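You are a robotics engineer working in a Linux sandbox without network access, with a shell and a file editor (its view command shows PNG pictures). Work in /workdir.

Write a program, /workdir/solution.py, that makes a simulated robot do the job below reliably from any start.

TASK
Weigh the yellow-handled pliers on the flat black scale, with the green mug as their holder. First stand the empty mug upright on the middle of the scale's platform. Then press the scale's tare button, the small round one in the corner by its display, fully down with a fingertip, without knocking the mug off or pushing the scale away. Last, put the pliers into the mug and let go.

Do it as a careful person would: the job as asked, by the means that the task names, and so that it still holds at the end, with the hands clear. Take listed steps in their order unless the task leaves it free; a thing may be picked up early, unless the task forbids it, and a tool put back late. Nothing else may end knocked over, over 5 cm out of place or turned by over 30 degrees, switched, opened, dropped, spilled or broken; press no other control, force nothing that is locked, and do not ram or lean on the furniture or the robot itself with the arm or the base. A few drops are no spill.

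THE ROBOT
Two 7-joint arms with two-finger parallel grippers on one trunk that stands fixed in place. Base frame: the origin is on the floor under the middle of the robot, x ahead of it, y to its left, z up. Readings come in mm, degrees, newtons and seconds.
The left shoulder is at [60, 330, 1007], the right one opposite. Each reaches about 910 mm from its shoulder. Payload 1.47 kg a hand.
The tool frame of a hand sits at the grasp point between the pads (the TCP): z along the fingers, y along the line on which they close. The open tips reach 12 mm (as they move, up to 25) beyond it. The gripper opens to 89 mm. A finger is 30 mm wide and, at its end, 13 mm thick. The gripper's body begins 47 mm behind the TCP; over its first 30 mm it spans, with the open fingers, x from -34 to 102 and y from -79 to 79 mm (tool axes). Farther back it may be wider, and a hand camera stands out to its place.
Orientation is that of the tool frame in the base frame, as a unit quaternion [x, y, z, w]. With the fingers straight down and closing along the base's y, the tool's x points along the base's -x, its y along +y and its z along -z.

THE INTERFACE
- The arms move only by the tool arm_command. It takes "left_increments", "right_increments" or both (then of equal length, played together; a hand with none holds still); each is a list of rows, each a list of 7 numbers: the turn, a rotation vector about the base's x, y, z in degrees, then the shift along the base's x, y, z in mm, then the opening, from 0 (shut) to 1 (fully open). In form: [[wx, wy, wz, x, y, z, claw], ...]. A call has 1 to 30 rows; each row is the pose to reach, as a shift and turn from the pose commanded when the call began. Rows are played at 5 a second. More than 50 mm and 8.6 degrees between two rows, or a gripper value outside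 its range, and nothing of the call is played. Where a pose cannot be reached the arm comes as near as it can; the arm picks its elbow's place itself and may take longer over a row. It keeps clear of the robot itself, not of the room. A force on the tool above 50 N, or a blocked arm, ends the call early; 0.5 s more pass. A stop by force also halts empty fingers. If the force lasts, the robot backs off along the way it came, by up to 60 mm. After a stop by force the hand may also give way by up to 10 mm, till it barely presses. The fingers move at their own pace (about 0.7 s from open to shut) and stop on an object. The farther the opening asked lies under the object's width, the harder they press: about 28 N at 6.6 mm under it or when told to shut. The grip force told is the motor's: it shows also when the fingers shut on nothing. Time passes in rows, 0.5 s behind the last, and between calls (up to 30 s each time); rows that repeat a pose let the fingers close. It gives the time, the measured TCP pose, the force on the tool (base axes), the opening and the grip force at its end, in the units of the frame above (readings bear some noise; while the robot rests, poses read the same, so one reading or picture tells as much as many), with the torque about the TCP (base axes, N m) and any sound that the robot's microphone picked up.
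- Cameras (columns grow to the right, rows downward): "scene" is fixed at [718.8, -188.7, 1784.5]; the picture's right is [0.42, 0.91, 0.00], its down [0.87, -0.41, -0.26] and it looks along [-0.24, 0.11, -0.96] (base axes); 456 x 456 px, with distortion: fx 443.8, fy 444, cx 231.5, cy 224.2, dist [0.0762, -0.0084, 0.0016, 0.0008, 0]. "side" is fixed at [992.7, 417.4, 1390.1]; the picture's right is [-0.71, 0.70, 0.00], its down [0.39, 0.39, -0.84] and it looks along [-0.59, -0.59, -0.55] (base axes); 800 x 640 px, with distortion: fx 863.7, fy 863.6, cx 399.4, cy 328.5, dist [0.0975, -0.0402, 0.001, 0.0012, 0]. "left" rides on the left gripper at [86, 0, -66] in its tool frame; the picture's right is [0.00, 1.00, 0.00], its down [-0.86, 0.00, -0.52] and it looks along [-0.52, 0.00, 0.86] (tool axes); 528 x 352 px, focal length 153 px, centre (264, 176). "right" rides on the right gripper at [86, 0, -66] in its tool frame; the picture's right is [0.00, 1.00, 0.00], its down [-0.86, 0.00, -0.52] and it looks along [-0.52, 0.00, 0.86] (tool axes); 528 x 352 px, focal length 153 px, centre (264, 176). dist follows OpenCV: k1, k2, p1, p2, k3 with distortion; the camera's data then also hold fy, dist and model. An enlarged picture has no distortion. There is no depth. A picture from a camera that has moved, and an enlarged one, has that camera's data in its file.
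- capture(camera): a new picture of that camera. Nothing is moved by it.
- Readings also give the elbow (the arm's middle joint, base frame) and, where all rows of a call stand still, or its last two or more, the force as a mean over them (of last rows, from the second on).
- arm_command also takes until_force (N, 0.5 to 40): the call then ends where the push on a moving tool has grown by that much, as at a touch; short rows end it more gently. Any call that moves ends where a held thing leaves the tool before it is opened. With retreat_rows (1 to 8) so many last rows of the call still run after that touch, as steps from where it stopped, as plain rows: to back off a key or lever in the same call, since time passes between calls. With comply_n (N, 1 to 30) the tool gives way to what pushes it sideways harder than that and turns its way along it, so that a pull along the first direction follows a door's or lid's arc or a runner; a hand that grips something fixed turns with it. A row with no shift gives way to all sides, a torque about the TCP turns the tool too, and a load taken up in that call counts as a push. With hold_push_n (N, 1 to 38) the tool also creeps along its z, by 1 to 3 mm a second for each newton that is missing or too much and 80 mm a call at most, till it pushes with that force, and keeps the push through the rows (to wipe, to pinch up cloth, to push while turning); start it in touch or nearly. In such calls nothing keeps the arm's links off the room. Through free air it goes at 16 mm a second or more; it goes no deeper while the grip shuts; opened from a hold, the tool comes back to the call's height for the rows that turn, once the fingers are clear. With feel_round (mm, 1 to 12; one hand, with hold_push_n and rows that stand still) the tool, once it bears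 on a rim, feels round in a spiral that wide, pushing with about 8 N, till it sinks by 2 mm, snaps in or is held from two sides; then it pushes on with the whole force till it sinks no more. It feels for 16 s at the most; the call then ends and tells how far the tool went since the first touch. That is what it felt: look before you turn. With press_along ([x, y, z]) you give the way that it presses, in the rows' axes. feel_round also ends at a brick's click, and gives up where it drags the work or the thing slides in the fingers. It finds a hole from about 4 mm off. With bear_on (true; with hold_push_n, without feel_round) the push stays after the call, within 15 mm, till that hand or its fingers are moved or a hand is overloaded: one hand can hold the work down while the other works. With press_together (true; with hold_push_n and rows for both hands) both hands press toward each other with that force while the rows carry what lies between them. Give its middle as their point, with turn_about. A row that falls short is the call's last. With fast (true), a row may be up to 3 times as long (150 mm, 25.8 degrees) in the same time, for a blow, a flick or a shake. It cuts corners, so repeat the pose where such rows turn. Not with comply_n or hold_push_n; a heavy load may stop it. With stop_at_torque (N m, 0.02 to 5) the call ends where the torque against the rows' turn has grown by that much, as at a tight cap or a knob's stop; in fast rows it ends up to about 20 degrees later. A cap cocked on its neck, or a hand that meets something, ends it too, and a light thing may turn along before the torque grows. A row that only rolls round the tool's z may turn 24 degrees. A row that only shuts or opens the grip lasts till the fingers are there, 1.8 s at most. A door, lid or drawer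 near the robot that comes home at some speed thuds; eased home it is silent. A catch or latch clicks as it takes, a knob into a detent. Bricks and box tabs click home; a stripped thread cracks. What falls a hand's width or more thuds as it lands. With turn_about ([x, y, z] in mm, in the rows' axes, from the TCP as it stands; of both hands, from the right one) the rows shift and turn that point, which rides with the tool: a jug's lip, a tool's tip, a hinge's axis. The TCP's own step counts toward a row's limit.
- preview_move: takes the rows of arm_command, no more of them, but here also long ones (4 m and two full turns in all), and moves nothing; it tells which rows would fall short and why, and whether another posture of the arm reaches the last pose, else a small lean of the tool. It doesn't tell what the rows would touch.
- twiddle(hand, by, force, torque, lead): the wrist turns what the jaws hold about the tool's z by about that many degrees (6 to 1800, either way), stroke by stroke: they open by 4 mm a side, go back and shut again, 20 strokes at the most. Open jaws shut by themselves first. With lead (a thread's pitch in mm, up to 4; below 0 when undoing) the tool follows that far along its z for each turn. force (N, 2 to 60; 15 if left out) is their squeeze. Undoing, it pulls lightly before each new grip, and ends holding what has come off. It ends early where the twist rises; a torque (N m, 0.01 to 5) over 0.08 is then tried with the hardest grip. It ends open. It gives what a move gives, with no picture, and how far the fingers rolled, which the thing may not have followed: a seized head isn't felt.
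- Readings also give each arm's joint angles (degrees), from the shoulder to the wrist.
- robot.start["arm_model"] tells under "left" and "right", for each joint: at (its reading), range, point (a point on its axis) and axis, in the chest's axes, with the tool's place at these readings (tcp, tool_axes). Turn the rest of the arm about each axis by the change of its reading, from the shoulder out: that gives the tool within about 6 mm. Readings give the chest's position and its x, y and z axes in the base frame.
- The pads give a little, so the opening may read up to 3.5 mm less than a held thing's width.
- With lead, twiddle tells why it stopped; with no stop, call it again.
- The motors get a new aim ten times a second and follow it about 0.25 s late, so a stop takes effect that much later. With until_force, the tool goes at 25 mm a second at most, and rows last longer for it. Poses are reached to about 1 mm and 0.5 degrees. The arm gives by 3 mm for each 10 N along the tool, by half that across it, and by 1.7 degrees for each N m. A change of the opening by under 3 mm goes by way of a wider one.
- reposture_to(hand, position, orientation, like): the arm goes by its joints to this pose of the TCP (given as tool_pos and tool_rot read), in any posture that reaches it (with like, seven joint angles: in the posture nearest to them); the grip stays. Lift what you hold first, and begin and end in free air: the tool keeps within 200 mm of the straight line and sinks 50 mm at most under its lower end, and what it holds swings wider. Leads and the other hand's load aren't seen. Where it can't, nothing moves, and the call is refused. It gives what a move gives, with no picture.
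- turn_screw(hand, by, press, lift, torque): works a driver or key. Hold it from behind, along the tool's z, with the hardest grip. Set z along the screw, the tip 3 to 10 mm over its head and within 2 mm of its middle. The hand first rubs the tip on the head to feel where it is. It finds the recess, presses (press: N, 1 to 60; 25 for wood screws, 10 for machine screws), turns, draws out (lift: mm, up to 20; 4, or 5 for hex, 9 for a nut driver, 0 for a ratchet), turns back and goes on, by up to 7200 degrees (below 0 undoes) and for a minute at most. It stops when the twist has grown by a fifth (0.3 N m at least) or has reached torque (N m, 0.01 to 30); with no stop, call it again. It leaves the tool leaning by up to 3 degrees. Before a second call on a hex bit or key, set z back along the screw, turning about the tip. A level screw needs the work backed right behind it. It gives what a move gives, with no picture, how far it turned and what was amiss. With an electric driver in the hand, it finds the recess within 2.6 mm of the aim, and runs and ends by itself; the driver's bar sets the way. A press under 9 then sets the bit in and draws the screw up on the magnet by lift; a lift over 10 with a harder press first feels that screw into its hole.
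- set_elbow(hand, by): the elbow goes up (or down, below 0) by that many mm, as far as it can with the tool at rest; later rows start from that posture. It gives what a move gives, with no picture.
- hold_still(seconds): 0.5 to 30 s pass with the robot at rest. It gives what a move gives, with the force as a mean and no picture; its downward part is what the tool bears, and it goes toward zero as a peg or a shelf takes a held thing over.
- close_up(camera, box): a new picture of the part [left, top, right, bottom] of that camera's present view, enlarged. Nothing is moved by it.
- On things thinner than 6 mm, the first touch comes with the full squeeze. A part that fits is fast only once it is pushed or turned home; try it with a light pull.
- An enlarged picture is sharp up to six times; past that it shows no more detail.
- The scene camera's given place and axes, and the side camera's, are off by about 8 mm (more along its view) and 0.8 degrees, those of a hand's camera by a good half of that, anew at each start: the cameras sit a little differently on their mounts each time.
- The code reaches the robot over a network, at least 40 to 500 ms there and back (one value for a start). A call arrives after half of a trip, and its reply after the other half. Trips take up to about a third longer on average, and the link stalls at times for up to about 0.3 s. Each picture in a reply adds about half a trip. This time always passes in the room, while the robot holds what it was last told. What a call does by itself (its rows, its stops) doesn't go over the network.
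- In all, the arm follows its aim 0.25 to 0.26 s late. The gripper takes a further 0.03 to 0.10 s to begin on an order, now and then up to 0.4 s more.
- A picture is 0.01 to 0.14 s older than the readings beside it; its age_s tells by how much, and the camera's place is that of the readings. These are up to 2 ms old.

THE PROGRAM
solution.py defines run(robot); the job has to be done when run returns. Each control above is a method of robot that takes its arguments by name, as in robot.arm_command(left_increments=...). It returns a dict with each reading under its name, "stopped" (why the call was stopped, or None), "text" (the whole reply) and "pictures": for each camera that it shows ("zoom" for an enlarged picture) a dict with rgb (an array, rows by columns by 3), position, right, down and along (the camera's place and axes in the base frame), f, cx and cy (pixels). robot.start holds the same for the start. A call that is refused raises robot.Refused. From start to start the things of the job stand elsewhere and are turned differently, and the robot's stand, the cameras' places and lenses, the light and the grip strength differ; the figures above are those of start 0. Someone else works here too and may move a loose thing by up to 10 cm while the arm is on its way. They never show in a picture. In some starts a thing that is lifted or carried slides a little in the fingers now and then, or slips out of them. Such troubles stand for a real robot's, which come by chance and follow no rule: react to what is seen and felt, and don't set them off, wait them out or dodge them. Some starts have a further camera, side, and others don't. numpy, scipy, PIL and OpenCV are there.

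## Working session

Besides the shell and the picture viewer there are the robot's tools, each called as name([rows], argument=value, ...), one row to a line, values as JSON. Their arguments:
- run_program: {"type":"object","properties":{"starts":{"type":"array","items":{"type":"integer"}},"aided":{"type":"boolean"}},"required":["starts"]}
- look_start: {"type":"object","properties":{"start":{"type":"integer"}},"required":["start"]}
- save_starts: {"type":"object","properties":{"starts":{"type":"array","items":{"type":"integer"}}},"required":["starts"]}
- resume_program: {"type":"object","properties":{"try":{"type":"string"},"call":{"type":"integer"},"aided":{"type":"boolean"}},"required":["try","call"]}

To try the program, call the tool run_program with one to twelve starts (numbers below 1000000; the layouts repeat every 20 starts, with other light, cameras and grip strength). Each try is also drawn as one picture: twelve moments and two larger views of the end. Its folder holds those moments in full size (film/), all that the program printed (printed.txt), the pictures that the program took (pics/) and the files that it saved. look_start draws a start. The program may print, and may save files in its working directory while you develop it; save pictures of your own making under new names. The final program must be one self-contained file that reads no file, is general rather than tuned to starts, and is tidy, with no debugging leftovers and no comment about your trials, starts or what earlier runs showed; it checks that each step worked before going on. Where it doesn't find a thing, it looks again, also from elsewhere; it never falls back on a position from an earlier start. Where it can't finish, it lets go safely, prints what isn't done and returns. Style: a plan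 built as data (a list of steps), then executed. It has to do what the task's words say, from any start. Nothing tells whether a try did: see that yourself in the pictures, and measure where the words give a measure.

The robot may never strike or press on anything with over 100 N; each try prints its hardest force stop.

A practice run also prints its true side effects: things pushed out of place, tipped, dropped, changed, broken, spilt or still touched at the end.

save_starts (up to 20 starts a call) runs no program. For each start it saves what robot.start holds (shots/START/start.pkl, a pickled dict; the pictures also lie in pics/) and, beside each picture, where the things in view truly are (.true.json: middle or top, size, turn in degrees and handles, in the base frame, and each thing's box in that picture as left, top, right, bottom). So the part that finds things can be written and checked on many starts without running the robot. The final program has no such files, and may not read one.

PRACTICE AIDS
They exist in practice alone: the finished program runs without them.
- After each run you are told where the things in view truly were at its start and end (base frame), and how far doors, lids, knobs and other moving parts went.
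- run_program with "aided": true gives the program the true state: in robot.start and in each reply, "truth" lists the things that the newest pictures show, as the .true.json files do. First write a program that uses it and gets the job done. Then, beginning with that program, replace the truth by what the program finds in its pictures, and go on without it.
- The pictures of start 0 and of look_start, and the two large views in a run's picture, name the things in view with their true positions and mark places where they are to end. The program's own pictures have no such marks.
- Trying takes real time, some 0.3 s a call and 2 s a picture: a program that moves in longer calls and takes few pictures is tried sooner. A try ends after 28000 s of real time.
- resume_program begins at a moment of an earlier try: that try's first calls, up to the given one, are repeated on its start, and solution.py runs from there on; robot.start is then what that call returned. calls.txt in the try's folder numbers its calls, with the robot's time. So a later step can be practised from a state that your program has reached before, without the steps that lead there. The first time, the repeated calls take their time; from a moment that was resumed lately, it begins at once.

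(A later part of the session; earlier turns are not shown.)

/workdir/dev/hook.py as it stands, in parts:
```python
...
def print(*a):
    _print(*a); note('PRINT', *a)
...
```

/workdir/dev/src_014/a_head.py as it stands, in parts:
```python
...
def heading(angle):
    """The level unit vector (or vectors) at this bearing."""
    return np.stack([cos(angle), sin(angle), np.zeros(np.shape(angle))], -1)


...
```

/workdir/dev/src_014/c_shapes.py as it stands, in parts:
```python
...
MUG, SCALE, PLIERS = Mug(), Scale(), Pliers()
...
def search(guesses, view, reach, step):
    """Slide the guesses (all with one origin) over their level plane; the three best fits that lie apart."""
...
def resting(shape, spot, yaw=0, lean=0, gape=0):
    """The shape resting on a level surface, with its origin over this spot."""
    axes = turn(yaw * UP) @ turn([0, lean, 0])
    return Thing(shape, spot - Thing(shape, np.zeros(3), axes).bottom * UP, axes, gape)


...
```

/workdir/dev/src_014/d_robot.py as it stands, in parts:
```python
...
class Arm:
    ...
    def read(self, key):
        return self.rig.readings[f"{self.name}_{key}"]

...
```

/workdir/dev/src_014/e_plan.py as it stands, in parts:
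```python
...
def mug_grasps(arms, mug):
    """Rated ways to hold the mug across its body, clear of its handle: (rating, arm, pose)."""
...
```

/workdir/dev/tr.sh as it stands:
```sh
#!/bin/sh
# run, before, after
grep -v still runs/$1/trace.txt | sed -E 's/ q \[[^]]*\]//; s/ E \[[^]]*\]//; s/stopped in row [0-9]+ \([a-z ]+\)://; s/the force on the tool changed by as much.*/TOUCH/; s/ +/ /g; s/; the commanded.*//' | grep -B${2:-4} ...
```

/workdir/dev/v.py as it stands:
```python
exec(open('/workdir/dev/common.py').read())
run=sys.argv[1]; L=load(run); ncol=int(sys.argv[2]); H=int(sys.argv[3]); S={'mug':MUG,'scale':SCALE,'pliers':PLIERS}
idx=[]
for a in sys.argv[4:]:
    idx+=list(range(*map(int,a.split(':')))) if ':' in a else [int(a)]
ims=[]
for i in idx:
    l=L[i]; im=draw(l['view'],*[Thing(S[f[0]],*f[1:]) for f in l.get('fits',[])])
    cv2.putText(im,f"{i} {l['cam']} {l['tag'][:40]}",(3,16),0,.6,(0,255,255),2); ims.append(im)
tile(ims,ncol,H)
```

View /workdir/dev/t.png

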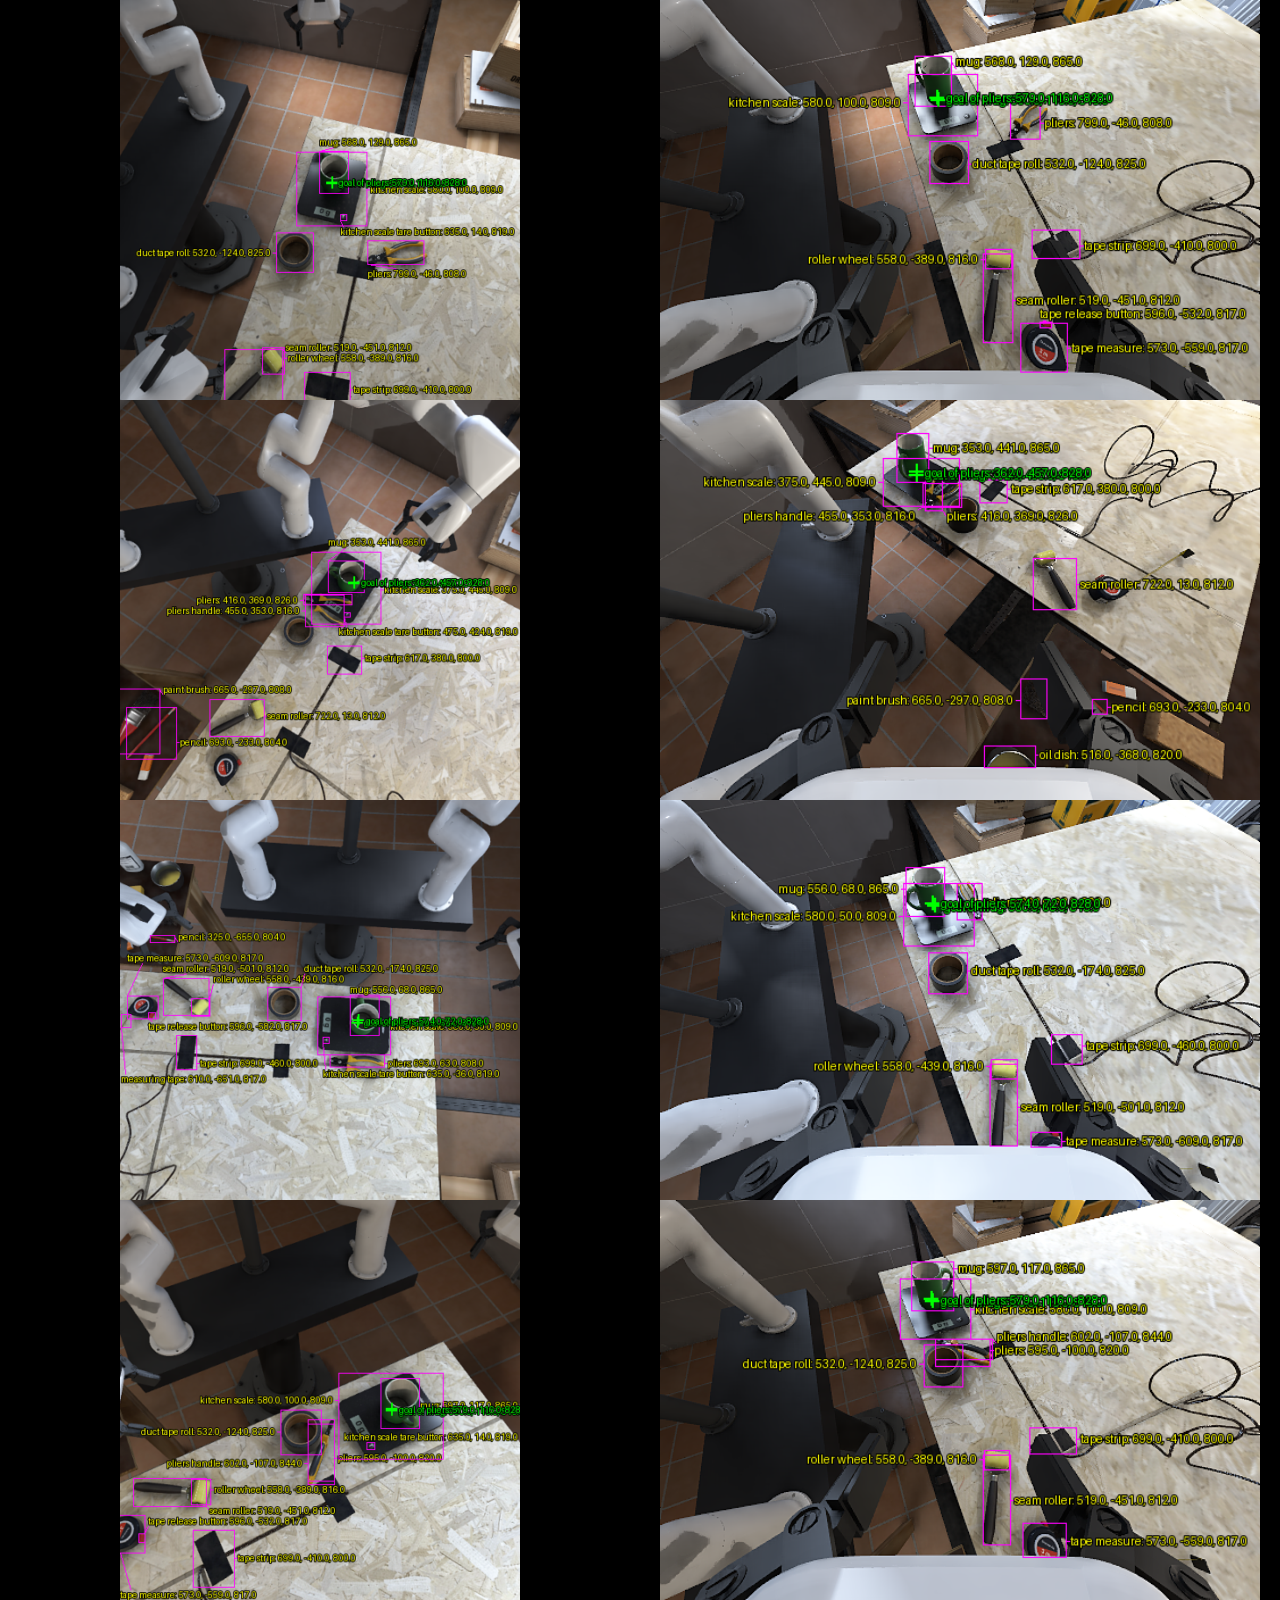

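```bash
cd /workdir; cat > dev/reach.py <<'EOF'
exec(open('/workdir/dev/common.py').read())
class A(Arm):
    def __init__(s,name): s.name=name; s.side=1 if name=='left' else -1; s.shoulder=np.array([60,330*s.side,1007.])
arm=A('left')
for hy in range(0,360,45):
    for r in range(960,700,-5):
        m=resting(MUG,np.r_[(arm.shoulder+r*heading(-20))[:2],800],hy-20)
        o=list(mug_grasps([arm],m))
        if o: print('handle',hy,'r',r,max(o,key=lambda x:x[0])[2]); break
EOF
python3 dev/reach.py; for r in $(ls runs); do f=runs/$r/trace.txt; [ -f $f ] && grep -q "the mug can't be seen" $f && { echo $r; grep -E "^SEE .*'r'\] mug" $f | grep "'s'" | cut -c1-75 | head -3; }; done
```

```text
handle 0 r 895 [897.6  25.9 871.  -30.   60. ]
handle 45 r 895 [897.1  24.6 877.  -10.   60. ]
handle 90 r 870 [873.7  31.4 887.   15.   60. ]
handle 135 r 890 [892.9  27.6 887.  -30.   55. ]
handle 180 r 885 [887.9  28.7 887.  -20.   50. ]
handle 225 r 890 [892.4  26.3 887.  -10.   55. ]
handle 270 r 870 [875.2  35.7 887.  -55.   60. ]
handle 315 r 895 [897.6  25.9 877.  -30.   60. ]
009_start12
SEE 18 ['s', 'l', 'r'] mug [869.6  22.9 894.8] yaw 132 tilt 0 gape 0 s 0.46
SEE 27 ['s', 'l', 'r'] mug [842.6  72.  894.8] yaw 133 tilt 0 gape 0 s 0.49
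SEE 30 ['s', 'l', 'r'] mug [842.6  72.  894.8] yaw 133 tilt 0 gape 0 s 0.48
009_start8
SEE 18 ['s', 'l', 'r'] mug [813.6  16.2 894.7] yaw 139 tilt 0 gape 0 s 0.47
SEE 26 ['s', 'l', 'r'] mug [896.   52.7 894.7] yaw 144 tilt 0 gape 0 s 0.52
SEE 29 ['s', 'l', 'r'] mug [896.   52.7 894.7] yaw 144 tilt 0 gape 0 s 0.52
013_start41
SEE 18 ['s', 'l', 'r'] mug [754.3  54.6 895.1] yaw 42 tilt 0 gape 0 s 0.50 
SEE 41 ['s', 'l', 'r'] mug [732.   47.5 883.4] yaw 21 tilt 36 gape 0 s 0.28
SEE 44 ['s', 'l', 'r'] mug [732.1  47.5 883.4] yaw 21 tilt 36 gape 0 s 0.28
013_start43
SEE 18 ['s', 'l', 'r'] mug [732.9  16.7 893.8] yaw 1 tilt 0 gape 0 s 0.47  
SEE 24 ['s', 'l', 'r'] mug [774.   78.1 893.8] yaw 2 tilt 0 gape 0 s 0.20  
SEE 27 ['s', 'l', 'r'] mug [774.4  78.4 893.8] yaw 3 tilt 0 gape 0 s 0.52  
013_start47
SEE 18 ['s', 'l', 'r'] mug [872.2  59.6 894.7] yaw -31 tilt 0 gape 0 s 0.51
SEE 202 ['s', 'l', 'r'] mug [738.5 176.  885.6] yaw 15 tilt 48 gape 0 s 0.2
SEE 209 ['s', 'l', 'r'] mug [738.7 176.4 885.6] yaw 15 tilt 48 gape 0 s 0.2
015_start57
SEE 18 ['s', 'l', 'r'] mug [827.4  24.7 894.5] yaw 3 tilt 0 gape 0 s 0.52  
SEE 24 ['s', 'l', 'r'] mug [755.4  66.2 894.5] yaw 3 tilt 0 gape 0 s 0.32  
SEE 27 ['s', 'l', 'r'] mug [755.7  66.3 894.5] yaw 4 tilt 0 gape 0 s 0.58  
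015_start58
SEE 18 ['s', 'l', 'r'] mug [830.8 -25.6 900.9] yaw 121 tilt 10 gape 0 s 0.5
SEE 25 ['s', 'l', 'r'] mug [831.5 -24.2 895.4] yaw 117 tilt 0 gape 0 s 0.50
SEE 28 ['s', 'l', 'r'] mug [831.6 -24.2 895.4] yaw 117 tilt 0 gape 0 s 0.50
```

```bash
cd /workdir; grep -E "^SEE.*mug|PRINT" runs/015_start58/trace.txt | cut -c1-200 | head -8; echo; for r in $(ls runs | grep -E '^01[45]'); do grep -E "^SEE.*'s', 'l', 'r'\] mug" runs/$r/trace.txt | sed -E 's/.*tilt ([0-9]+) gape 0 s ([0-9.]+)( +ERR.*ttilt [0-9.]+)?/\1 \2/' | tr '\n' '|' | cut -c1-200; echo; done; python3 dev/v.py 015_start58 3 420 18:21 25:28
```

```text
SEE 18 ['s', 'l', 'r'] mug [830.8 -25.6 900.9] yaw 121 tilt 10 gape 0 s 0.54  ERR [-3.  -0.1  5.9] a 3 ttilt 0 0:0.45/0 0:0.39/0 14:0.51/3 26:0.54/10
SEE 21 ['l'] mug [830.5 -24.4 900.6] yaw 118 tilt 0 gape 0 s 0.55  ERR [-3.3  1.1  5.6] a -0 ttilt 0
PRINT stand the mug on the middle of the platform: the mug can't be seen at the expected place
SEE 22 ['s', 'l', 'r'] NONE mug 0:0.14/0 14:0.15/2 26:0.12/6
SEE 25 ['s', 'l', 'r'] mug [831.5 -24.2 895.4] yaw 117 tilt 0 gape 0 s 0.50  ERR [-2.2  1.3  0.4] a -1 ttilt 0 0:0.50/0 14:0.56/2 26:0.56/2
SEE 28 ['s', 'l', 'r'] mug [831.6 -24.2 895.4] yaw 117 tilt 0 gape 0 s 0.50  ERR [-2.2  1.3  0.4] a -1 ttilt 0 0:0.50/0 14:0.56/2 26:0.55/2
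SEE 31 ['l'] mug [832.2 -25.2 895.4] yaw 118 tilt 0 gape 0 s 0.62  ERR [-1.5  0.3  0.4] a -0 ttilt 0
SEE 32 ['l'] mug [832.3 -25.2 895.4] yaw 117 tilt 0 gape 0 s 0.73  ERR [-1.5  0.3  0.4] a -1 ttilt 0

0 0.48 0:0.48/0 0:0.38/0 14:0.50/6 26:0.50/6|0 0.51 0:0.29/0 0:0.51/0 14:0.52/1 26:0.52/1|0 0.52 0:0.27/0 0:0.53/0 14:0.52/1 26:0.52/1|0 0.50 0:0.25/0 0:0.51/0 14:0.49/1 26:0.48/1|

0 0.48 0:0.48/0 0:0.35/0 14:0.50/1 26:0.48/3|0 0.56 0:0.34/0 0:0.56/0 14:0.56/1 26:0.56/1|0 0.57 0:0.34/0 0:0.58/0 14:0.57/1 26:0.57/1|0 0.48 0:0.32/0 0:0.49/0 14:0.50/1 26:0.50/1|

0 0.60 0:0.60/0 0:0.51/0 14:0.65/2 26:0.64/2|0 0.61 0:0.30/0 0:0.61/0 14:0.57/1 26:0.57/1|0 0.59 0:0.31/0 0:0.59/0 14:0.55/1 26:0.55/1|0 0.61 0:0.31/0 0:0.61/0 14:0.56/1 26:0.55/1|0 0.54 0:0.30/0 0:0.

0 0.50 0:0.51/0 0:0.38/0 14:0.51/1 26:0.51/2|0 0.64 0:0.29/0 0:0.64/0 14:0.61/1 26:0.61/1|0 0.65 0:0.29/0 0:0.65/0 14:0.61/1 26:0.61/1|0 0.58 0:0.29/0 0:0.58/0 14:0.58/1 26:0.58/1|

0 0.48 0:0.48/0 0:0.39/0 14:0.54/4 26:0.55/5|0 0.60 0:0.27/0 0:0.62/0 14:0.56/1 26:0.56/1|0 0.62 0:0.27/0 0:0.64/0 14:0.56/1 26:0.57/0|0 0.50 0:0.23/0 0:0.49/0 14:0.49/1 26:0.49/1|

0 0.52 0:0.53/0 0:0.44/0 14:0.57/3 26:0.57/3|0 0.60 0:0.30/0 0:0.60/0 14:0.63/1 26:0.62/1|0 0.59 0:0.30/0 0:0.60/0 14:0.63/1 26:0.64/1|0 0.60 0:0.30/0 0:0.60/0 14:0.63/1 26:0.63/1|0 0.51 0:0.29/0 0:0.

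0 0.57 0:0.57/0 14:0.62/3 26:0.61/3|0 0.56 0:0.33/0 0:0.56/0 14:0.57/1 26:0.57/1|0 0.55 0:0.31/0 0:0.55/0 14:0.55/1 26:0.55/1|0 0.57 0:0.33/0 0:0.57/0 14:0.57/1 26:0.56/1|0 0.52 0:0.33/0 0:0.52/0 14:0

0 0.52 0:0.52/0 14:0.59/2 26:0.58/2|0 0.66 0:0.30/0 0:0.66/0 14:0.63/1 26:0.63/1|0 0.65 0:0.30/0 0:0.66/0 14:0.63/1 26:0.64/1|0 0.58 0:0.27/0 0:0.58/0 14:0.55/1 26:0.55/1|

0 0.48 0:0.48/0 0:0.39/0 14:0.53/3 26:0.53/3|0 0.60 0:0.32/0 0:0.60/0 14:0.58/1 26:0.57/1|0 0.59 0:0.32/0 0:0.59/0 14:0.57/1 26:0.57/1|0 0.51 0:0.30/0 0:0.51/0 14:0.50/1 26:0.43/1|

0 0.48 0:0.48/0 14:0.52/3 26:0.51/3|0 0.58 0:0.31/0 0:0.58/0 14:0.56/1 26:0.56/1|0 0.56 0:0.31/0 0:0.57/0 14:0.56/1 26:0.55/1|0 0.51 0:0.28/0 0:0.52/0 14:0.51/1 26:0.51/1|

0 0.56 0:0.56/0 0:0.50/0 14:0.56/3 26:0.56/2|0 0.59 0:0.26/0 0:0.59/0 14:0.54/1 26:0.55/1|0 0.58 0:0.25/0 0:0.58/0 14:0.54/1 26:0.54/1|0 0.52 0:0.26/0 0:0.51/0 14:0.48/1 26:0.48/1|

0 0.47 0:0.47/0 0:0.38/0 14:0.49/3 26:0.49/3|0 0.59 0:0.27/0 0:0.60/0 14:0.57/1 26:0.56/1|0 0.60 0:0.29/0 0:0.61/0 14:0.57/1 26:0.57/1|0 0.54 0:0.28/0 0:0.55/0 14:0.54/1 26:0.55/1|

0 0.58 0:0.58/0 0:0.51/0 14:0.63/2 26:0.64/2|0 0.55 0:0.28/0 0:0.55/0 14:0.60/1 26:0.61/1|0 0.57 0:0.29/0 0:0.57/0 14:0.63/1 26:0.62/1|0 0.55 0:0.28/0 0:0.55/0 14:0.61/1 26:0.62/1|0 0.47 0:0.30/0 0:0.

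0 0.51 0:0.51/0 0:0.36/0 14:0.56/2 26:0.55/2|0 0.59 0:0.34/0 0:0.59/0 14:0.61/2 26:0.61/2|0 0.57 0:0.34/0 0:0.58/0 14:0.60/2 26:0.60/2|0 0.58 0:0.34/0 0:0.59/0 14:0.60/2 26:0.61/2|0 0.57 0:0.34/0 0:0.

0 0.57 0:0.57/0 14:0.60/2 26:0.59/3|0 0.64 0:0.33/0 0:0.64/0 14:0.66/0 26:0.66/0|0 0.63 0:0.28/0 0:0.64/0 14:0.67/0 26:0.67/0|0 0.63 0:0.32/0 0:0.63/0 14:0.66/1 26:0.66/1|0 0.62 0:0.27/0 0:0.63/0 14:0

3 0.62 0:0.53/0 14:0.62/3 26:0.55/6|0 0.58 0:0.26/0 0:0.58/0 14:0.57/1 26:0.57/1|0 0.57 0:0.26/0 0:0.58/0 14:0.57/1 26:0.57/1|0 0.57 0:0.25/0 0:0.57/0 14:0.58/1 26:0.58/1|0 0.57 0:0.26/0 0:0.58/0 14:0

0 0.50 0:0.52/0 0:0.40/0 14:0.53/3 26:0.52/1|0 0.59 0:0.29/0 0:0.59/0 14:0.62/0 26:0.61/1|0 0.62 0:0.29/0 0:0.57/0 14:0.62/0 26:0.62/0|0 0.62 0:0.27/0 0:0.60/0 14:0.63/0 26:0.63/0|0 0.54 0:0.30/0 0:0.

0 0.54 0:0.54/0 0:0.44/0 14:0.54/3 26:0.54/0|0 0.60 0:0.32/0 0:0.60/0 14:0.56/1 26:0.59/0|0 0.60 0:0.33/0 0:0.60/0 14:0.57/1 26:0.58/1|0 0.58 0:0.32/0 0:0.59/0 14:0.58/1 26:0.58/1|0 0.54 0:0.32/0 0:0.

0 0.52 0:0.52/0 0:0.38/0 14:0.54/3 26:0.53/1|0 0.32 0:0.32/0 0:0.21/0 14:0.36/3 26:0.36/3|0 0.58 0:0.58/0 0:0.39/0 14:0.58/1 26:0.58/2|0 0.65 0:0.32/0 0:0.66/0 14:0.67/0 26:0.68/1|0 0.65 0:0.32/0 0:0.

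10 0.54 0:0.45/0 0:0.39/0 14:0.51/3 26:0.54/10|0 0.50 0:0.50/0 14:0.56/2 26:0.56/2|0 0.50 0:0.50/0 14:0.56/2 26:0.55/2|0 0.65 0:0.35/0 0:0.65/0 14:0.64/1 26:0.64/1|0 0.65 0:0.34/0 0:0.65/0 14:0.65/1 2

0 0.52 0:0.52/0 0:0.48/0 14:0.56/2 26:0.57/2|0 0.53 0:0.27/0 0:0.53/0 14:0.54/1 26:0.55/1|0 0.52 0:0.27/0 0:0.52/0 14:0.51/1 26:0.51/1|0 0.51 0:0.29/0 0:0.52/0 14:0.53/1 26:0.54/1|0 0.50 0:0.27/0 0:0.

0 0.51 0:0.51/0 0:0.39/0 14:0.53/3 26:0.53/3|0 0.60 0:0.28/0 0:0.60/0 14:0.55/1 26:0.55/1|0 0.59 0:0.27/0 0:0.60/0 14:0.55/1 26:0.55/1|0 0.60 0:0.28/0 0:0.61/0 14:0.54/1 26:0.55/1|0 0.52 0:0.28/0 0:0.
```

View /workdir/dev/t.png

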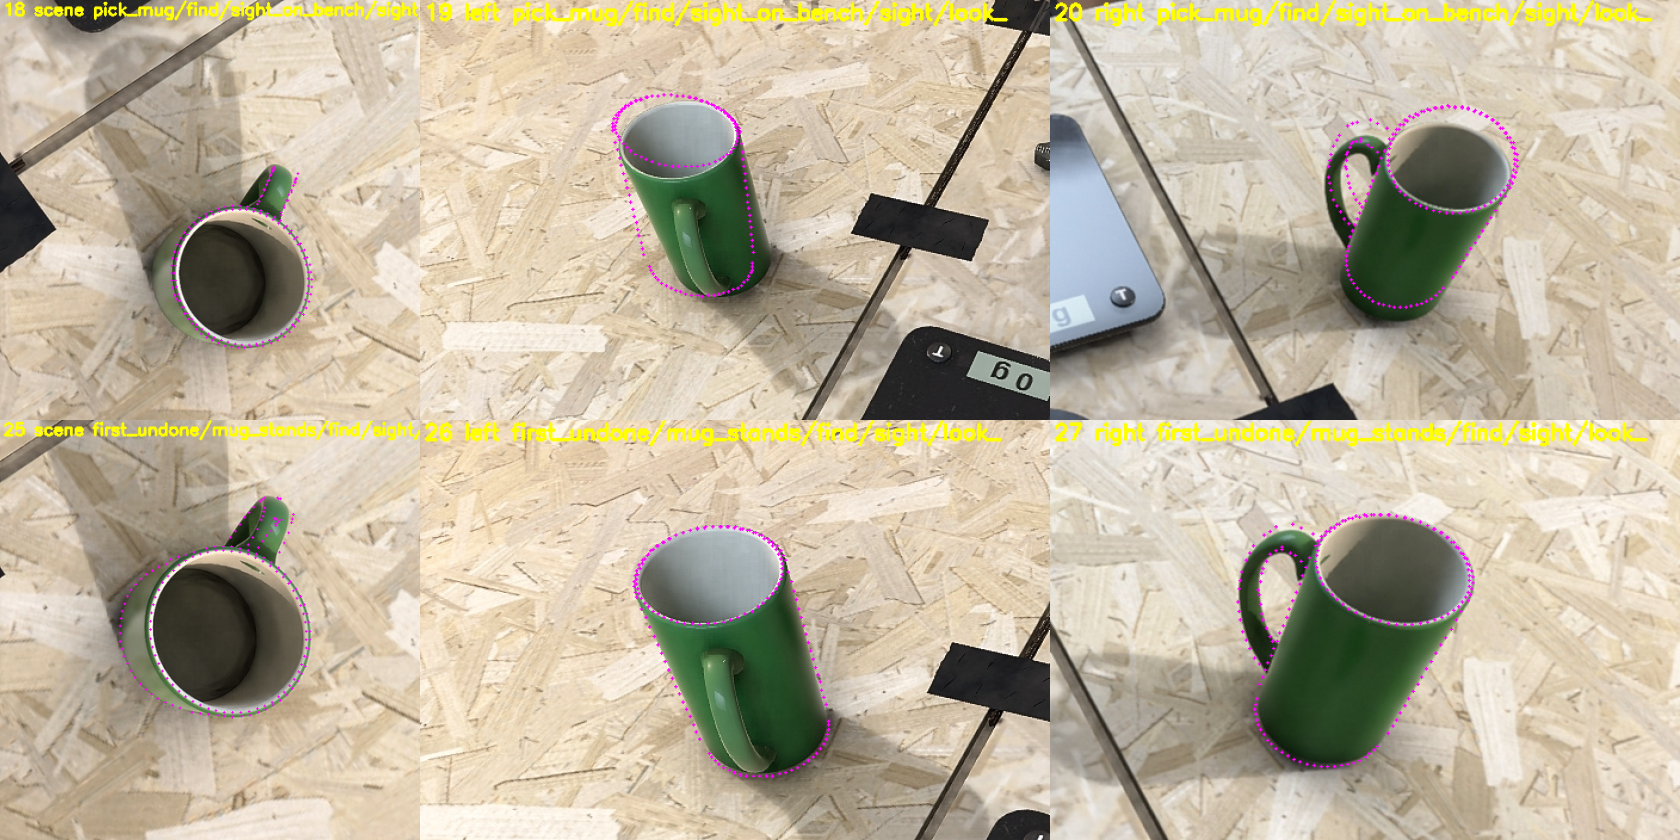

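```bash
cd /workdir; python3 - <<'EOF'
import re,glob
rows=[]
for f in sorted(glob.glob('runs/01[345]_*/trace.txt')):
    last=None
    for l in open(f):
        if not l.startswith('SEE') or "'s', 'l', 'r'" not in l or 'NONE' in l: continue
        fits=[(int(a),float(b),int(c)) for a,b,c in re.findall(r'(-?\d+):([\d.]+)/(\d+)',l)]
        lv=[b for a,b,c in fits if a==0]; ln=[(b,c) for a,b,c in fits if a and c>=7]
        if not lv or not ln: continue
        tt=re.search(r'ttilt ([\d.]+)',l); name=re.search(r'\] (\w+)',l)[1]
        m=max(ln)
        key=(f,name,round(m[0]-max(lv),1),m[1]//5)
        if m[0]-max(lv)>-0.02 and key!=last: print(f[5:17],l.split()[1],name,'level',max(lv),'lean',m,'margin %.2f'%(m[0]-max(lv)),'true tilt',tt and tt[1], re.search(r'tilt (\d+) gape \d+ s [\d.]+',l)[0])
        last=key
EOF
```

```text
013_start41/ 41 mug level 0.1 lean (0.28, 36) margin 0.18 true tilt 89 tilt 36 gape 0 s 0.28
013_start41/ 44 mug level 0.12 lean (0.19, 34) margin 0.07 true tilt 89 tilt 36 gape 0 s 0.28
013_start41/ 50 mug level 0.09 lean (0.22, 36) margin 0.13 true tilt 89 tilt 36 gape 0 s 0.28
013_start41/ 62 mug level 0.11 lean (0.26, 38) margin 0.15 true tilt 89 tilt 36 gape 0 s 0.28
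013_start41/ 69 mug level 0.09 lean (0.19, 38) margin 0.10 true tilt 89 tilt 36 gape 0 s 0.28
013_start44/ 44 mug level 0.06 lean (0.25, 41) margin 0.19 true tilt 89 tilt 41 gape 0 s 0.25
013_start44/ 47 mug level 0.11 lean (0.15, 34) margin 0.04 true tilt 89 tilt 41 gape 0 s 0.26
013_start44/ 50 mug level 0.09 lean (0.2, 41) margin 0.11 true tilt 89 tilt 41 gape 0 s 0.24
013_start44/ 53 mug level 0.09 lean (0.15, 14) margin 0.06 true tilt 89 tilt 41 gape 0 s 0.26
013_start44/ 56 mug level 0.09 lean (0.21, 41) margin 0.12 true tilt 89 tilt 41 gape 0 s 0.24
013_start44/ 59 mug level 0.1 lean (0.16, 34) margin 0.06 true tilt 89 tilt 41 gape 0 s 0.26
013_start44/ 62 mug level 0.09 lean (0.21, 41) margin 0.12 true tilt 89 tilt 41 gape 0 s 0.24
013_start45/ 35 mug level 0.12 lean (0.54, 39) margin 0.42 true tilt 41 tilt 39 gape 0 s 0.54
013_start45/ 38 mug level 0.14 lean (0.59, 40) margin 0.45 true tilt 41 tilt 39 gape 0 s 0.57
013_start46/ 37 mug level 0.11 lean (0.48, 39) margin 0.37 true tilt 41 tilt 39 gape 0 s 0.48
013_start46/ 55 mug level 0.17 lean (0.56, 26) margin 0.39 true tilt 27 tilt 26 gape 0 s 0.56
013_start46/ 137 pliers level 0.44 lean (0.63, 27) margin 0.19 true tilt 27 tilt 27 gape 0 s 0.63
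013_start47/ 202 mug level 0.12 lean (0.26, 48) margin 0.14 true tilt 89 tilt 48 gape 0 s 0.26
013_start47/ 209 mug level 0.08 lean (0.12, 21) margin 0.04 true tilt 89 tilt 48 gape 0 s 0.26
013_start47/ 212 mug level 0.09 lean (0.14, 23) margin 0.05 true tilt 89 tilt 48 gape 0 s 0.26
013_start47/ 217 mug level 0.08 lean (0.11, 34) margin 0.03 true tilt 89 tilt 48 gape 0 s 0.26
013_start47/ 220 mug level 0.09 lean (0.15, 23) margin 0.06 true tilt 89 tilt 48 gape 0 s 0.27
013_start47/ 225 mug level 0.08 lean (0.14, 37) margin 0.06 true tilt 89 tilt 48 gape 0 s 0.26
013_start48/ 38 mug level 0.23 lean (0.59, 23) margin 0.36 true tilt 24 tilt 23 gape 0 s 0.59
013_start48/ 41 mug level 0.25 lean (0.6, 23) margin 0.35 true tilt 24 tilt 23 gape 0 s 0.61
013_start48/ 85 pliers level 0.47 lean (0.64, 22) margin 0.17 true tilt 23 tilt 0 gape 1 s 0.47
015_start53/ 64 pliers level 0.51 lean (0.65, 12) margin 0.14 true tilt 14 tilt 12 gape 20 s 0.65
015_start53/ 73 pliers level 0.52 lean (0.68, 13) margin 0.16 true tilt 14 tilt 12 gape 20 s 0.66
015_start56/ 62 pliers level 0.5 lean (0.71, 17) margin 0.21 true tilt 18 tilt 17 gape 1 s 0.71
015_start57/ 71 pliers level 0.42 lean (0.52, 10) margin 0.10 true tilt 0 tilt 0 gape 2 s 0.41
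015_start57/ 145 pliers level 0.15 lean (0.31, 26) margin 0.16 true tilt 90 tilt 26 gape 22 s 0.31
015_start58/ 18 mug level 0.45 lean (0.54, 10) margin 0.09 true tilt 0 tilt 10 gape 0 s 0.54
015_start60/ 62 pliers level 0.59 lean (0.68, 9) margin 0.09 true tilt 174 tilt 0 gape 1 s 0.59
```

```bash
cd /workdir; for r in $(ls runs); do f=runs/$r/printed.txt; [ -f $f ] && grep -iE "mug" $f | grep -vE "^put the pliers|SAB|sabotage|can't be seen|can't find|Not done" | grep -iE "left the tool|slid|hold|slip|lost|drop|stopped" | head -3 | cut -c1-170 | sed "s/^/$r /"; done; echo; for r in $(ls runs | grep -E '^0(0[5-9]|1)'); do f=runs/$r/trace.txt; [ -f $f ] && grep -E "^SEAT" $f | python3 -c "
import sys,re
for l in sys.stdin:
    m=re.search(r'shift \[([^\]]*)\]',l)
    if m:
        v=[float(x) for x in m[1].split()]
        if sum(x*x for x in v)>25: print('$r',l[:60].strip(),l[l.index('shift'):].strip())
"; done
```

```text
008_start14 stand the mug on the middle of the platform: the right arm stopped: stopped in row 12 (right hand): the force on the tool changed by as much as was asked; the commanded p
008_start3 stand the mug on the middle of the platform: the left arm stopped: stopped in row 4 (left hand): the force on the tool changed by as much as was asked; the commanded pose
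009_start8 stand the mug on the middle of the platform: the left arm stopped: stopped in row 3 (left hand): the force on the tool changed by as much as was asked; the commanded pose
013_start41 stand the mug on the middle of the platform: the right arm stopped: stopped in row 5 (right hand): the force on the tool changed by as much as was asked; the commanded po
013_start41 stand the mug on the middle of the platform: the right arm stopped: stopped in row 4 (right hand): the force on the tool changed by as much as was asked; the commanded po
013_start46 stand the mug on the middle of the platform: the mug slid in the fingers

008_start14 SEAT 94 pliers [578.4  71.4 955.3] yaw 24 tilt 83 gape 1 s 0 shift [-9.5 -2.4 11.3] turn [4.2 8.  1.4]
008_start3 SEAT 76 pliers [575.3 115.2 964. ] yaw 45 tilt 78 gape 1 s 0 shift [-1.1  0.5  5. ] turn [ 8.5  2.6 -0.8]
008_start4 SEAT 49 pliers [577.  167.3 963.9] yaw 44 tilt 77 gape 1 s 0 shift [-2.3 -1.9  4.2] turn [-7.2  2.4  0.4]
009_start10 SEAT 64 pliers [682.1 -87.5 972.9] yaw 39 tilt 79 gape 1 s 0 shift [-0.9  0.3  7.6] turn [2.8 4.1 0.5]
009_start11 SEAT 70 pliers [684.9 -85.3 969.9] yaw 38 tilt 72 gape 1 s 0 shift [-5.8 -1.9 -2.2] turn [ 0.4 -2.9  1. ]
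009_start17 SEAT 66 pliers [576.1 115.8 975.6] yaw 40 tilt 77 gape 2 s 0 shift [0.1 1.1 6. ] turn [ 9.1  4.5 -0.3]
009_start19 SEAT 66 pliers [579.2 116.6 978. ] yaw 43 tilt 77 gape 0 s 0 shift [2.8 0.2 4.2] turn [-3.2  4.7 -0.2]
009_start34 SEAT 100 pliers [578.4  63.  972.9] yaw 41 tilt 76 gape 1 s shift [-0.6  1.1  5.2] turn [-0.5  4.2 -0.6]
011_start23 SEAT 35 pliers [714.7 -74.9 972.1] yaw 60 tilt 88 gape 0 s 0 shift [ 0.3  1.7 13.4] turn [ 1.6 10.5 -1. ]
011_start23 SEAT 37 pliers [582.7 118.4 973.1] yaw 53 tilt 83 gape 0 s 0 shift [1.2 0.7 7.2] turn [-1.   4.6  0.1]
012_start18 SEAT 37 pliers [580.  112.5 974.4] yaw 33 tilt 81 gape 0 s 0 shift [ 0.6 -0.   5. ] turn [-0.9  3.2  0.1]
013_start45 SEAT 45 mug [728.9  41.8 931.8] yaw 26 tilt 38 gape 0 s 0.43 shift [ 2.  -4.8 -0.9] turn [-0.2  0.9 -7.9]
013_start46 SEAT 47 mug [726.1 118.2 903.4] yaw 19 tilt 33 gape 0 s 0.65 shift [-3.9  3.4 24.2] turn [11.1  5.2 -3.8]
013_start46 SEAT 144 pliers [562.1 -61.2 969.9] yaw 28 tilt 77 gape 1 s shift [-4.7  2.4  3.2] turn [ 1.6 -0.9 -0.1]
013_start48 SEAT 103 pliers [644.9 -96.9 973. ] yaw 21 tilt 73 gape 2 s shift [-1.3 -1.9 -5.4] turn [ 1.  -5.2 -0.1]
014_start101 SEAT 55 pliers [577.8 120.  973.6] yaw 43 tilt 81 gape 0 s 0 shift [-0.2 -0.2  5.3] turn [-1.7  3.1  0.1]
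014_start103 SEAT 29 mug [580.1 114.8 920. ] yaw 3 tilt 2 gape 0 s 0.54 s shift [-1.3  0.3  5.5] turn [-1.1 -1.6 -0.3]
014_start103 SEAT 58 pliers [712.6 -71.2 975.8] yaw -15 tilt 87 gape 0 s shift [ 3.2 -1.5 12. ] turn [1.5 9.6 1.8]
014_start103 SEAT 60 pliers [580.2 119.5 972.2] yaw 28 tilt 81 gape 0 s 0 shift [-0.9  0.3  5.5] turn [-1.9  2.5  0.4]
014_start104 SEAT 29 mug [580.  164.9 918.5] yaw -13 tilt 2 gape 0 s 0.50 shift [-1.  -0.6  7.5] turn [-2.2 -1.4  2.9]
014_start104 SEAT 58 pliers [679.2 -35.2 969.4] yaw 14 tilt 78 gape 1 s 0 shift [-5.8 -3.9  1.6] turn [-6.4 -0.3  2.4]
014_start105 SEAT 71 pliers [581.3  68.9 975.1] yaw 40 tilt 82 gape 0 s 0 shift [0.7 0.2 5.9] turn [0.4 4.3 0. ]
014_start106 SEAT 71 pliers [577.9 167.4 968.9] yaw 53 tilt 82 gape 1 s 0 shift [-4.2  1.3  4.3] turn [ 2.8  3.6 -0.8]
014_start107 SEAT 53 pliers [669.2 -48.  970.2] yaw 28 tilt 75 gape 2 s 0 shift [-5.   0.5 -1.6] turn [-5.5 -2.5 -0.7]
014_start107 SEAT 55 pliers [578.  164.6 972.6] yaw 48 tilt 81 gape 2 s 0 shift [-1.6 -0.9  5.2] turn [-1.9  3.2  0.1]
014_start109 SEAT 55 pliers [580.6 166.4 970.9] yaw 41 tilt 81 gape 2 s 0 shift [-2.8 -0.2  4.6] turn [2.5 3.  0.4]
014_start110 SEAT 55 pliers [578.6 113.2 973.3] yaw 49 tilt 81 gape 0 s 0 shift [-0.9 -0.4  5.8] turn [-0.7  3.5  0.2]
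015_start45 SEAT 69 pliers [ 741.7 -216.1  979. ] yaw 13 tilt 76 gape 1 shift [ 2.8  0.4 -5.1] turn [ 0.9 -2.3 -1.1]
015_start45 SEAT 71 pliers [579.2  67.1 974.4] yaw 44 tilt 82 gape 1 s 0 shift [-0.6 -0.1  6. ] turn [-0.5  3.7 -0.2]
015_start55 SEAT 71 pliers [580.  114.5 971.7] yaw 41 tilt 80 gape 2 s 0 shift [-3.   2.   5.4] turn [ 8.1  2.1 -0.1]
015_start56 SEAT 69 pliers [ 682.  -136.2  978.8] yaw 19 tilt 74 gape 1 shift [ 4.5  2.3 -7.7] turn [-1.5 -3.9 -1.6]
015_start56 SEAT 71 pliers [576.9  67.6 973.6] yaw 34 tilt 81 gape 1 s 0 shift [-2.1 -1.8  5.8] turn [2.2 3.3 1.7]
015_start58 SEAT 81 pliers [577.1 115.6 972.2] yaw 44 tilt 80 gape 2 s 0 shift [-2.7  0.3  5.6] turn [3.2 2.2 0. ]
015_start59 SEAT 71 pliers [577.8 112.8 980.4] yaw 47 tilt 83 gape 1 s 0 shift [ 5.6 -0.4  1.8] turn [ 0.8  5.1 -0.2]
015_start60 SEAT 69 pliers [758.6 -70.5 978.7] yaw 25 tilt 71 gape 2 s 0 shift [  4.7   0.7 -10.5] turn [-1.6 -6.8 -0.2]
015_start60 SEAT 71 pliers [579.4  67.9 971.6] yaw 48 tilt 85 gape 1 s 0 shift [-3.5 -1.1  3.4] turn [-0.5  6.6  0.1]
```

```bash
cd /workdir; for r in 008_start3 008_start14 009_start8; do echo $r; dev/tr.sh $r 7 5 'PRINT stand.*stopped' | cut -c1-170; done; dev/tr.sh 014_start104 1 1 'carry_mug'
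```

```text
008_start3
 41.5 l pick_mug/approach/go [723.2 19.3 903.6 -25.2 20. ] F [0.3, -0.6, -0.4] gap 88.7 0.1 
SEE 23 ['l'] mug [732.8 14.7 895.5] yaw 2 tilt 0 gape 0 s 0.47 ERR [-0.5 -1. 0.5] a 1 ttilt 0
 44.0 l pick_mug/approach/go [733.7 14.8 871.2 -25.2 20. ] F [-0.1, 0.5, -0.5] gap 88.7 0.0 
SEE 24 ['l'] mug [733.4 15.4 895.5] yaw 0 tilt 0 gape 0 s 0.46 ERR [ 0.1 -0.2 0.5] a -1 ttilt 0
 45.5 l pick_mug/lift/grip [734. 15.3 871.3 -25.2 20. ] F [0.4, 0.5, 1.1] gap 77.1 26.6 
 47.2 l pick_mug/lift/go [732.8 14.7 903.2 -25.2 20. ] F [0.8, 0.2, -3.4] gap 77.6 27.0 
 51.9 l place_mug/go [692.3 45.1 910.5 -24.2 21. ] F [0.0, 0.3, -1.9] gap 77.6 26.8 TOUCH
PRINT stand the mug on the middle of the platform: the left arm stopped: TOUCH
 54.8 l clear_hand [731.5 15.9 902. -25.1 20.2] F [0.2, -1.5, -2.7] gap 77.6 27.1 
 56.2 l clear_hand [731.5 15.4 896.1 -25.1 20.1] F [-0.4, 0.7, -1.7] gap 77.6 27.0 TOUCH
 57.4 l clear_hand/let_go/grip [731.6 15.6 896.8 -25.1 20.2] F [0.2, 0.5, 0.2] gap 88.6 0.1 
 59.2 l clear_hand [711.2 24.7 962.2 -25.1 20.1] F [0.2, 0.3, -0.3] gap 88.6 0.0 
 60.5 l clear_hand [ 711. 25. 1036.2 -25.1 20.2] F [-0.1, 0.0, -0.2] gap 88.6 0.1 
008_start14
 45.3 r pick_mug/approach/go [861.1 -67.6 909.7 33.6 45. ] F [-0.1, 0.6, 0.2] gap 88.9 0.0 
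SEE 23 ['r'] mug [885.1 -52.5 893.9] yaw -178 tilt 0 gape 0 s 0.64 ERR [-1.5 -0.5 -1.1] a -1 ttilt 0
 48.2 r pick_mug/approach/go [881.1 -52.9 885.8 33.6 45.1] F [-1.0, -0.2, 0.5] gap 88.9 0.0 
SEE 24 ['r'] mug [884.9 -51.7 893.9] yaw -177 tilt 0 gape 0 s 0.61 ERR [-1.8 0.3 -1.1] a 0 ttilt 0
 50.0 r pick_mug/lift/grip [881.2 -53.5 886.6 33.7 45.1] F [0.8, -1.6, 1.0] gap 78.6 28.2 
 52.7 r pick_mug/lift/go [881.4 -55.8 918.2 33.7 45. ] F [0.3, -0.5, -3.0] gap 78.1 28.2 
 64.2 r place_mug/go [683.4 21.1 923.5 35.8 45.7] F [0.5, -0.6, -2.3] gap 78.1 27.7 TOUCH
PRINT stand the mug on the middle of the platform: the right arm stopped: TOUCH
 73.7 r clear_hand [882.6 -53.6 918.2 33.4 45. ] F [0.0, 0.4, -3.6] gap 78.1 28.6 
 75.4 r clear_hand [882.8 -54.3 911.3 33.3 45.4] F [0.1, -0.7, -1.0] gap 78.1 27.8 TOUCH
 77.5 r clear_hand/let_go/grip [883. -53.6 910.5 33.3 44.9] F [-0.3, 0.5, -0.3] gap 88.5 0.0 
 79.5 r clear_hand [841. -80.8 959.8 33.3 44.9] F [0.7, 0.5, 0.5] gap 88.5 0.0 
 81.0 r clear_hand [ 839.8 -81. 1033.2 33.4 45. ] F [-0.1, -0.7, 0.5] gap 88.5 0.0 
009_start8
 68.1 l pick_mug/lift/go [891.2 53. 918.1 -3.4 50. ] F [0.9, 0.0, -2.6] gap 79.1 22.9 
SEAT 36 mug [894.4 52.8 927.2] yaw 144 tilt 5 gape 0 s 0.63 ERR [-0.7 0.8 1.2] a 0 ttilt 0 shift [ 0.3 -0.3 -1.5] turn [2.5 3.4 2.3]
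SEE 38 ['s', 'l', 'r'] scale [580.6 100.5 817.7] yaw 0 tilt 0 gape 0 s 0.58 ERR [ 0.6 0.5 -0.3] a 0 ttilt 0
 77.7 l carry_mug/go [811.8 68. 919.1 -7.7 49.3] F [0.0, -0.7, -2.4] gap 79.1 22.6 
SEAT 41 mug [815.3 67.5 928. ] yaw 140 tilt 4 gape 0 s 0.63 ERR [-0. 0.6 -0. ] a -0 ttilt 1 shift [-0. -0.2 0.2] turn [-0.2 -1. 0.1]
SEE 43 ['s', 'l', 'r'] scale [580.6 100.6 817.7] yaw 0 tilt 0 gape 0 s 0.51 ERR [ 0.6 0.6 -0.3] a 0 ttilt 0
 84.0 l carry_mug/go [773.8 76. 921.7 -10.1 49.1] F [-0.4, -0.5, 2.9] gap 44.7 0.4 TOUCH
PRINT stand the mug on the middle of the platform: the left arm stopped: TOUCH
 85.5 l clear_hand/let_go/grip [773.2 76. 919. -10.1 49.1] F [-0.4, 0.4, 0.3] gap 88.9 0.1 
 87.3 l clear_hand [719.9 83.9 964.7 -10.2 49.1] F [-0.3, -0.6, 0.6] gap 88.9 0.1 
 88.7 l clear_hand [ 719.7 85.2 1031.7 -10.1 49.1] F [-0.2, -0.7, 0.4] gap 88.9 0.0 
 91.9 l clear_hand/swing [ 479. 356.2 1114.9 -70.5 52. ] F [0.4, 0.7, -0.2] gap 88.9 0.1 
SEE 46 ['s', 'l', 'r'] scale [580.8 100.4 817.7] yaw -0 tilt 0 gape 0 s 0.84 ERR [ 0.8 0.4 -0.3] a -0 ttilt 0
SEAT 25 mug [757.4 88.2 928.3] yaw -41 tilt 3 gape 0 s 0.45 shift [ 0.5 0.5 -2.2] turn [ 2.3 -1.1 1. ]
 73.6 l carry_mug/check_mug/go [757.7 89.5 900.8 -18.9 14.9] F [0.1, -0.4, -2.8] gap 77.8 27.7 
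 76.5 l carry_mug/go [716.3 107. 901.8 -11.9 15.2] F [-0.5, 1.0, -2.9] gap 77.8 27.7 
SEAT 27 mug [716.6 105.9 927.6] yaw -34 tilt 2 gape 0 s 0.43 shift [ 0.4 -0.3 -0.1] turn [-0.3 -0.1 0.1]
 81.4 l carry_mug/check_mug/go [716.4 106.9 901.7 -11.9 15.2] F [0.3, -0.1, -3.1] gap 77.8 28.3 
 84.2 l carry_mug/go [578.8 164.9 900.1 12.5 16.3] F [-0.1, 0.5, -2.8] gap 77.1 28.0 
SEAT 29 mug [580. 164.9 918.5] yaw -13 tilt 2 gape 0 s 0.50 shift [-1. -0.6 7.5] turn [-2.2 -1.4 2.9]
SEE 31 ['s', 'l', 'r'] scale [578.7 149.9 817.8] yaw 0 tilt 0 gape 0 s 0.72
 91.9 l carry_mug/go [578.8 165. 907.4 12.6 16.2] F [-0.4, -0.1, -2.8] gap 77.1 28.2 
 93.3 l carry_mug/go [578. 166. 907.9 17.4 17.5] F [0.0, 0.3, -3.1] gap 77.1 28.1 
SEAT 34 mug [578.7 166.2 926.7] yaw -9 tilt 1 gape 0 s 0.48 shift [-0.1 -0.2 -0.2] turn [ 0. -0.1 0.2]
```

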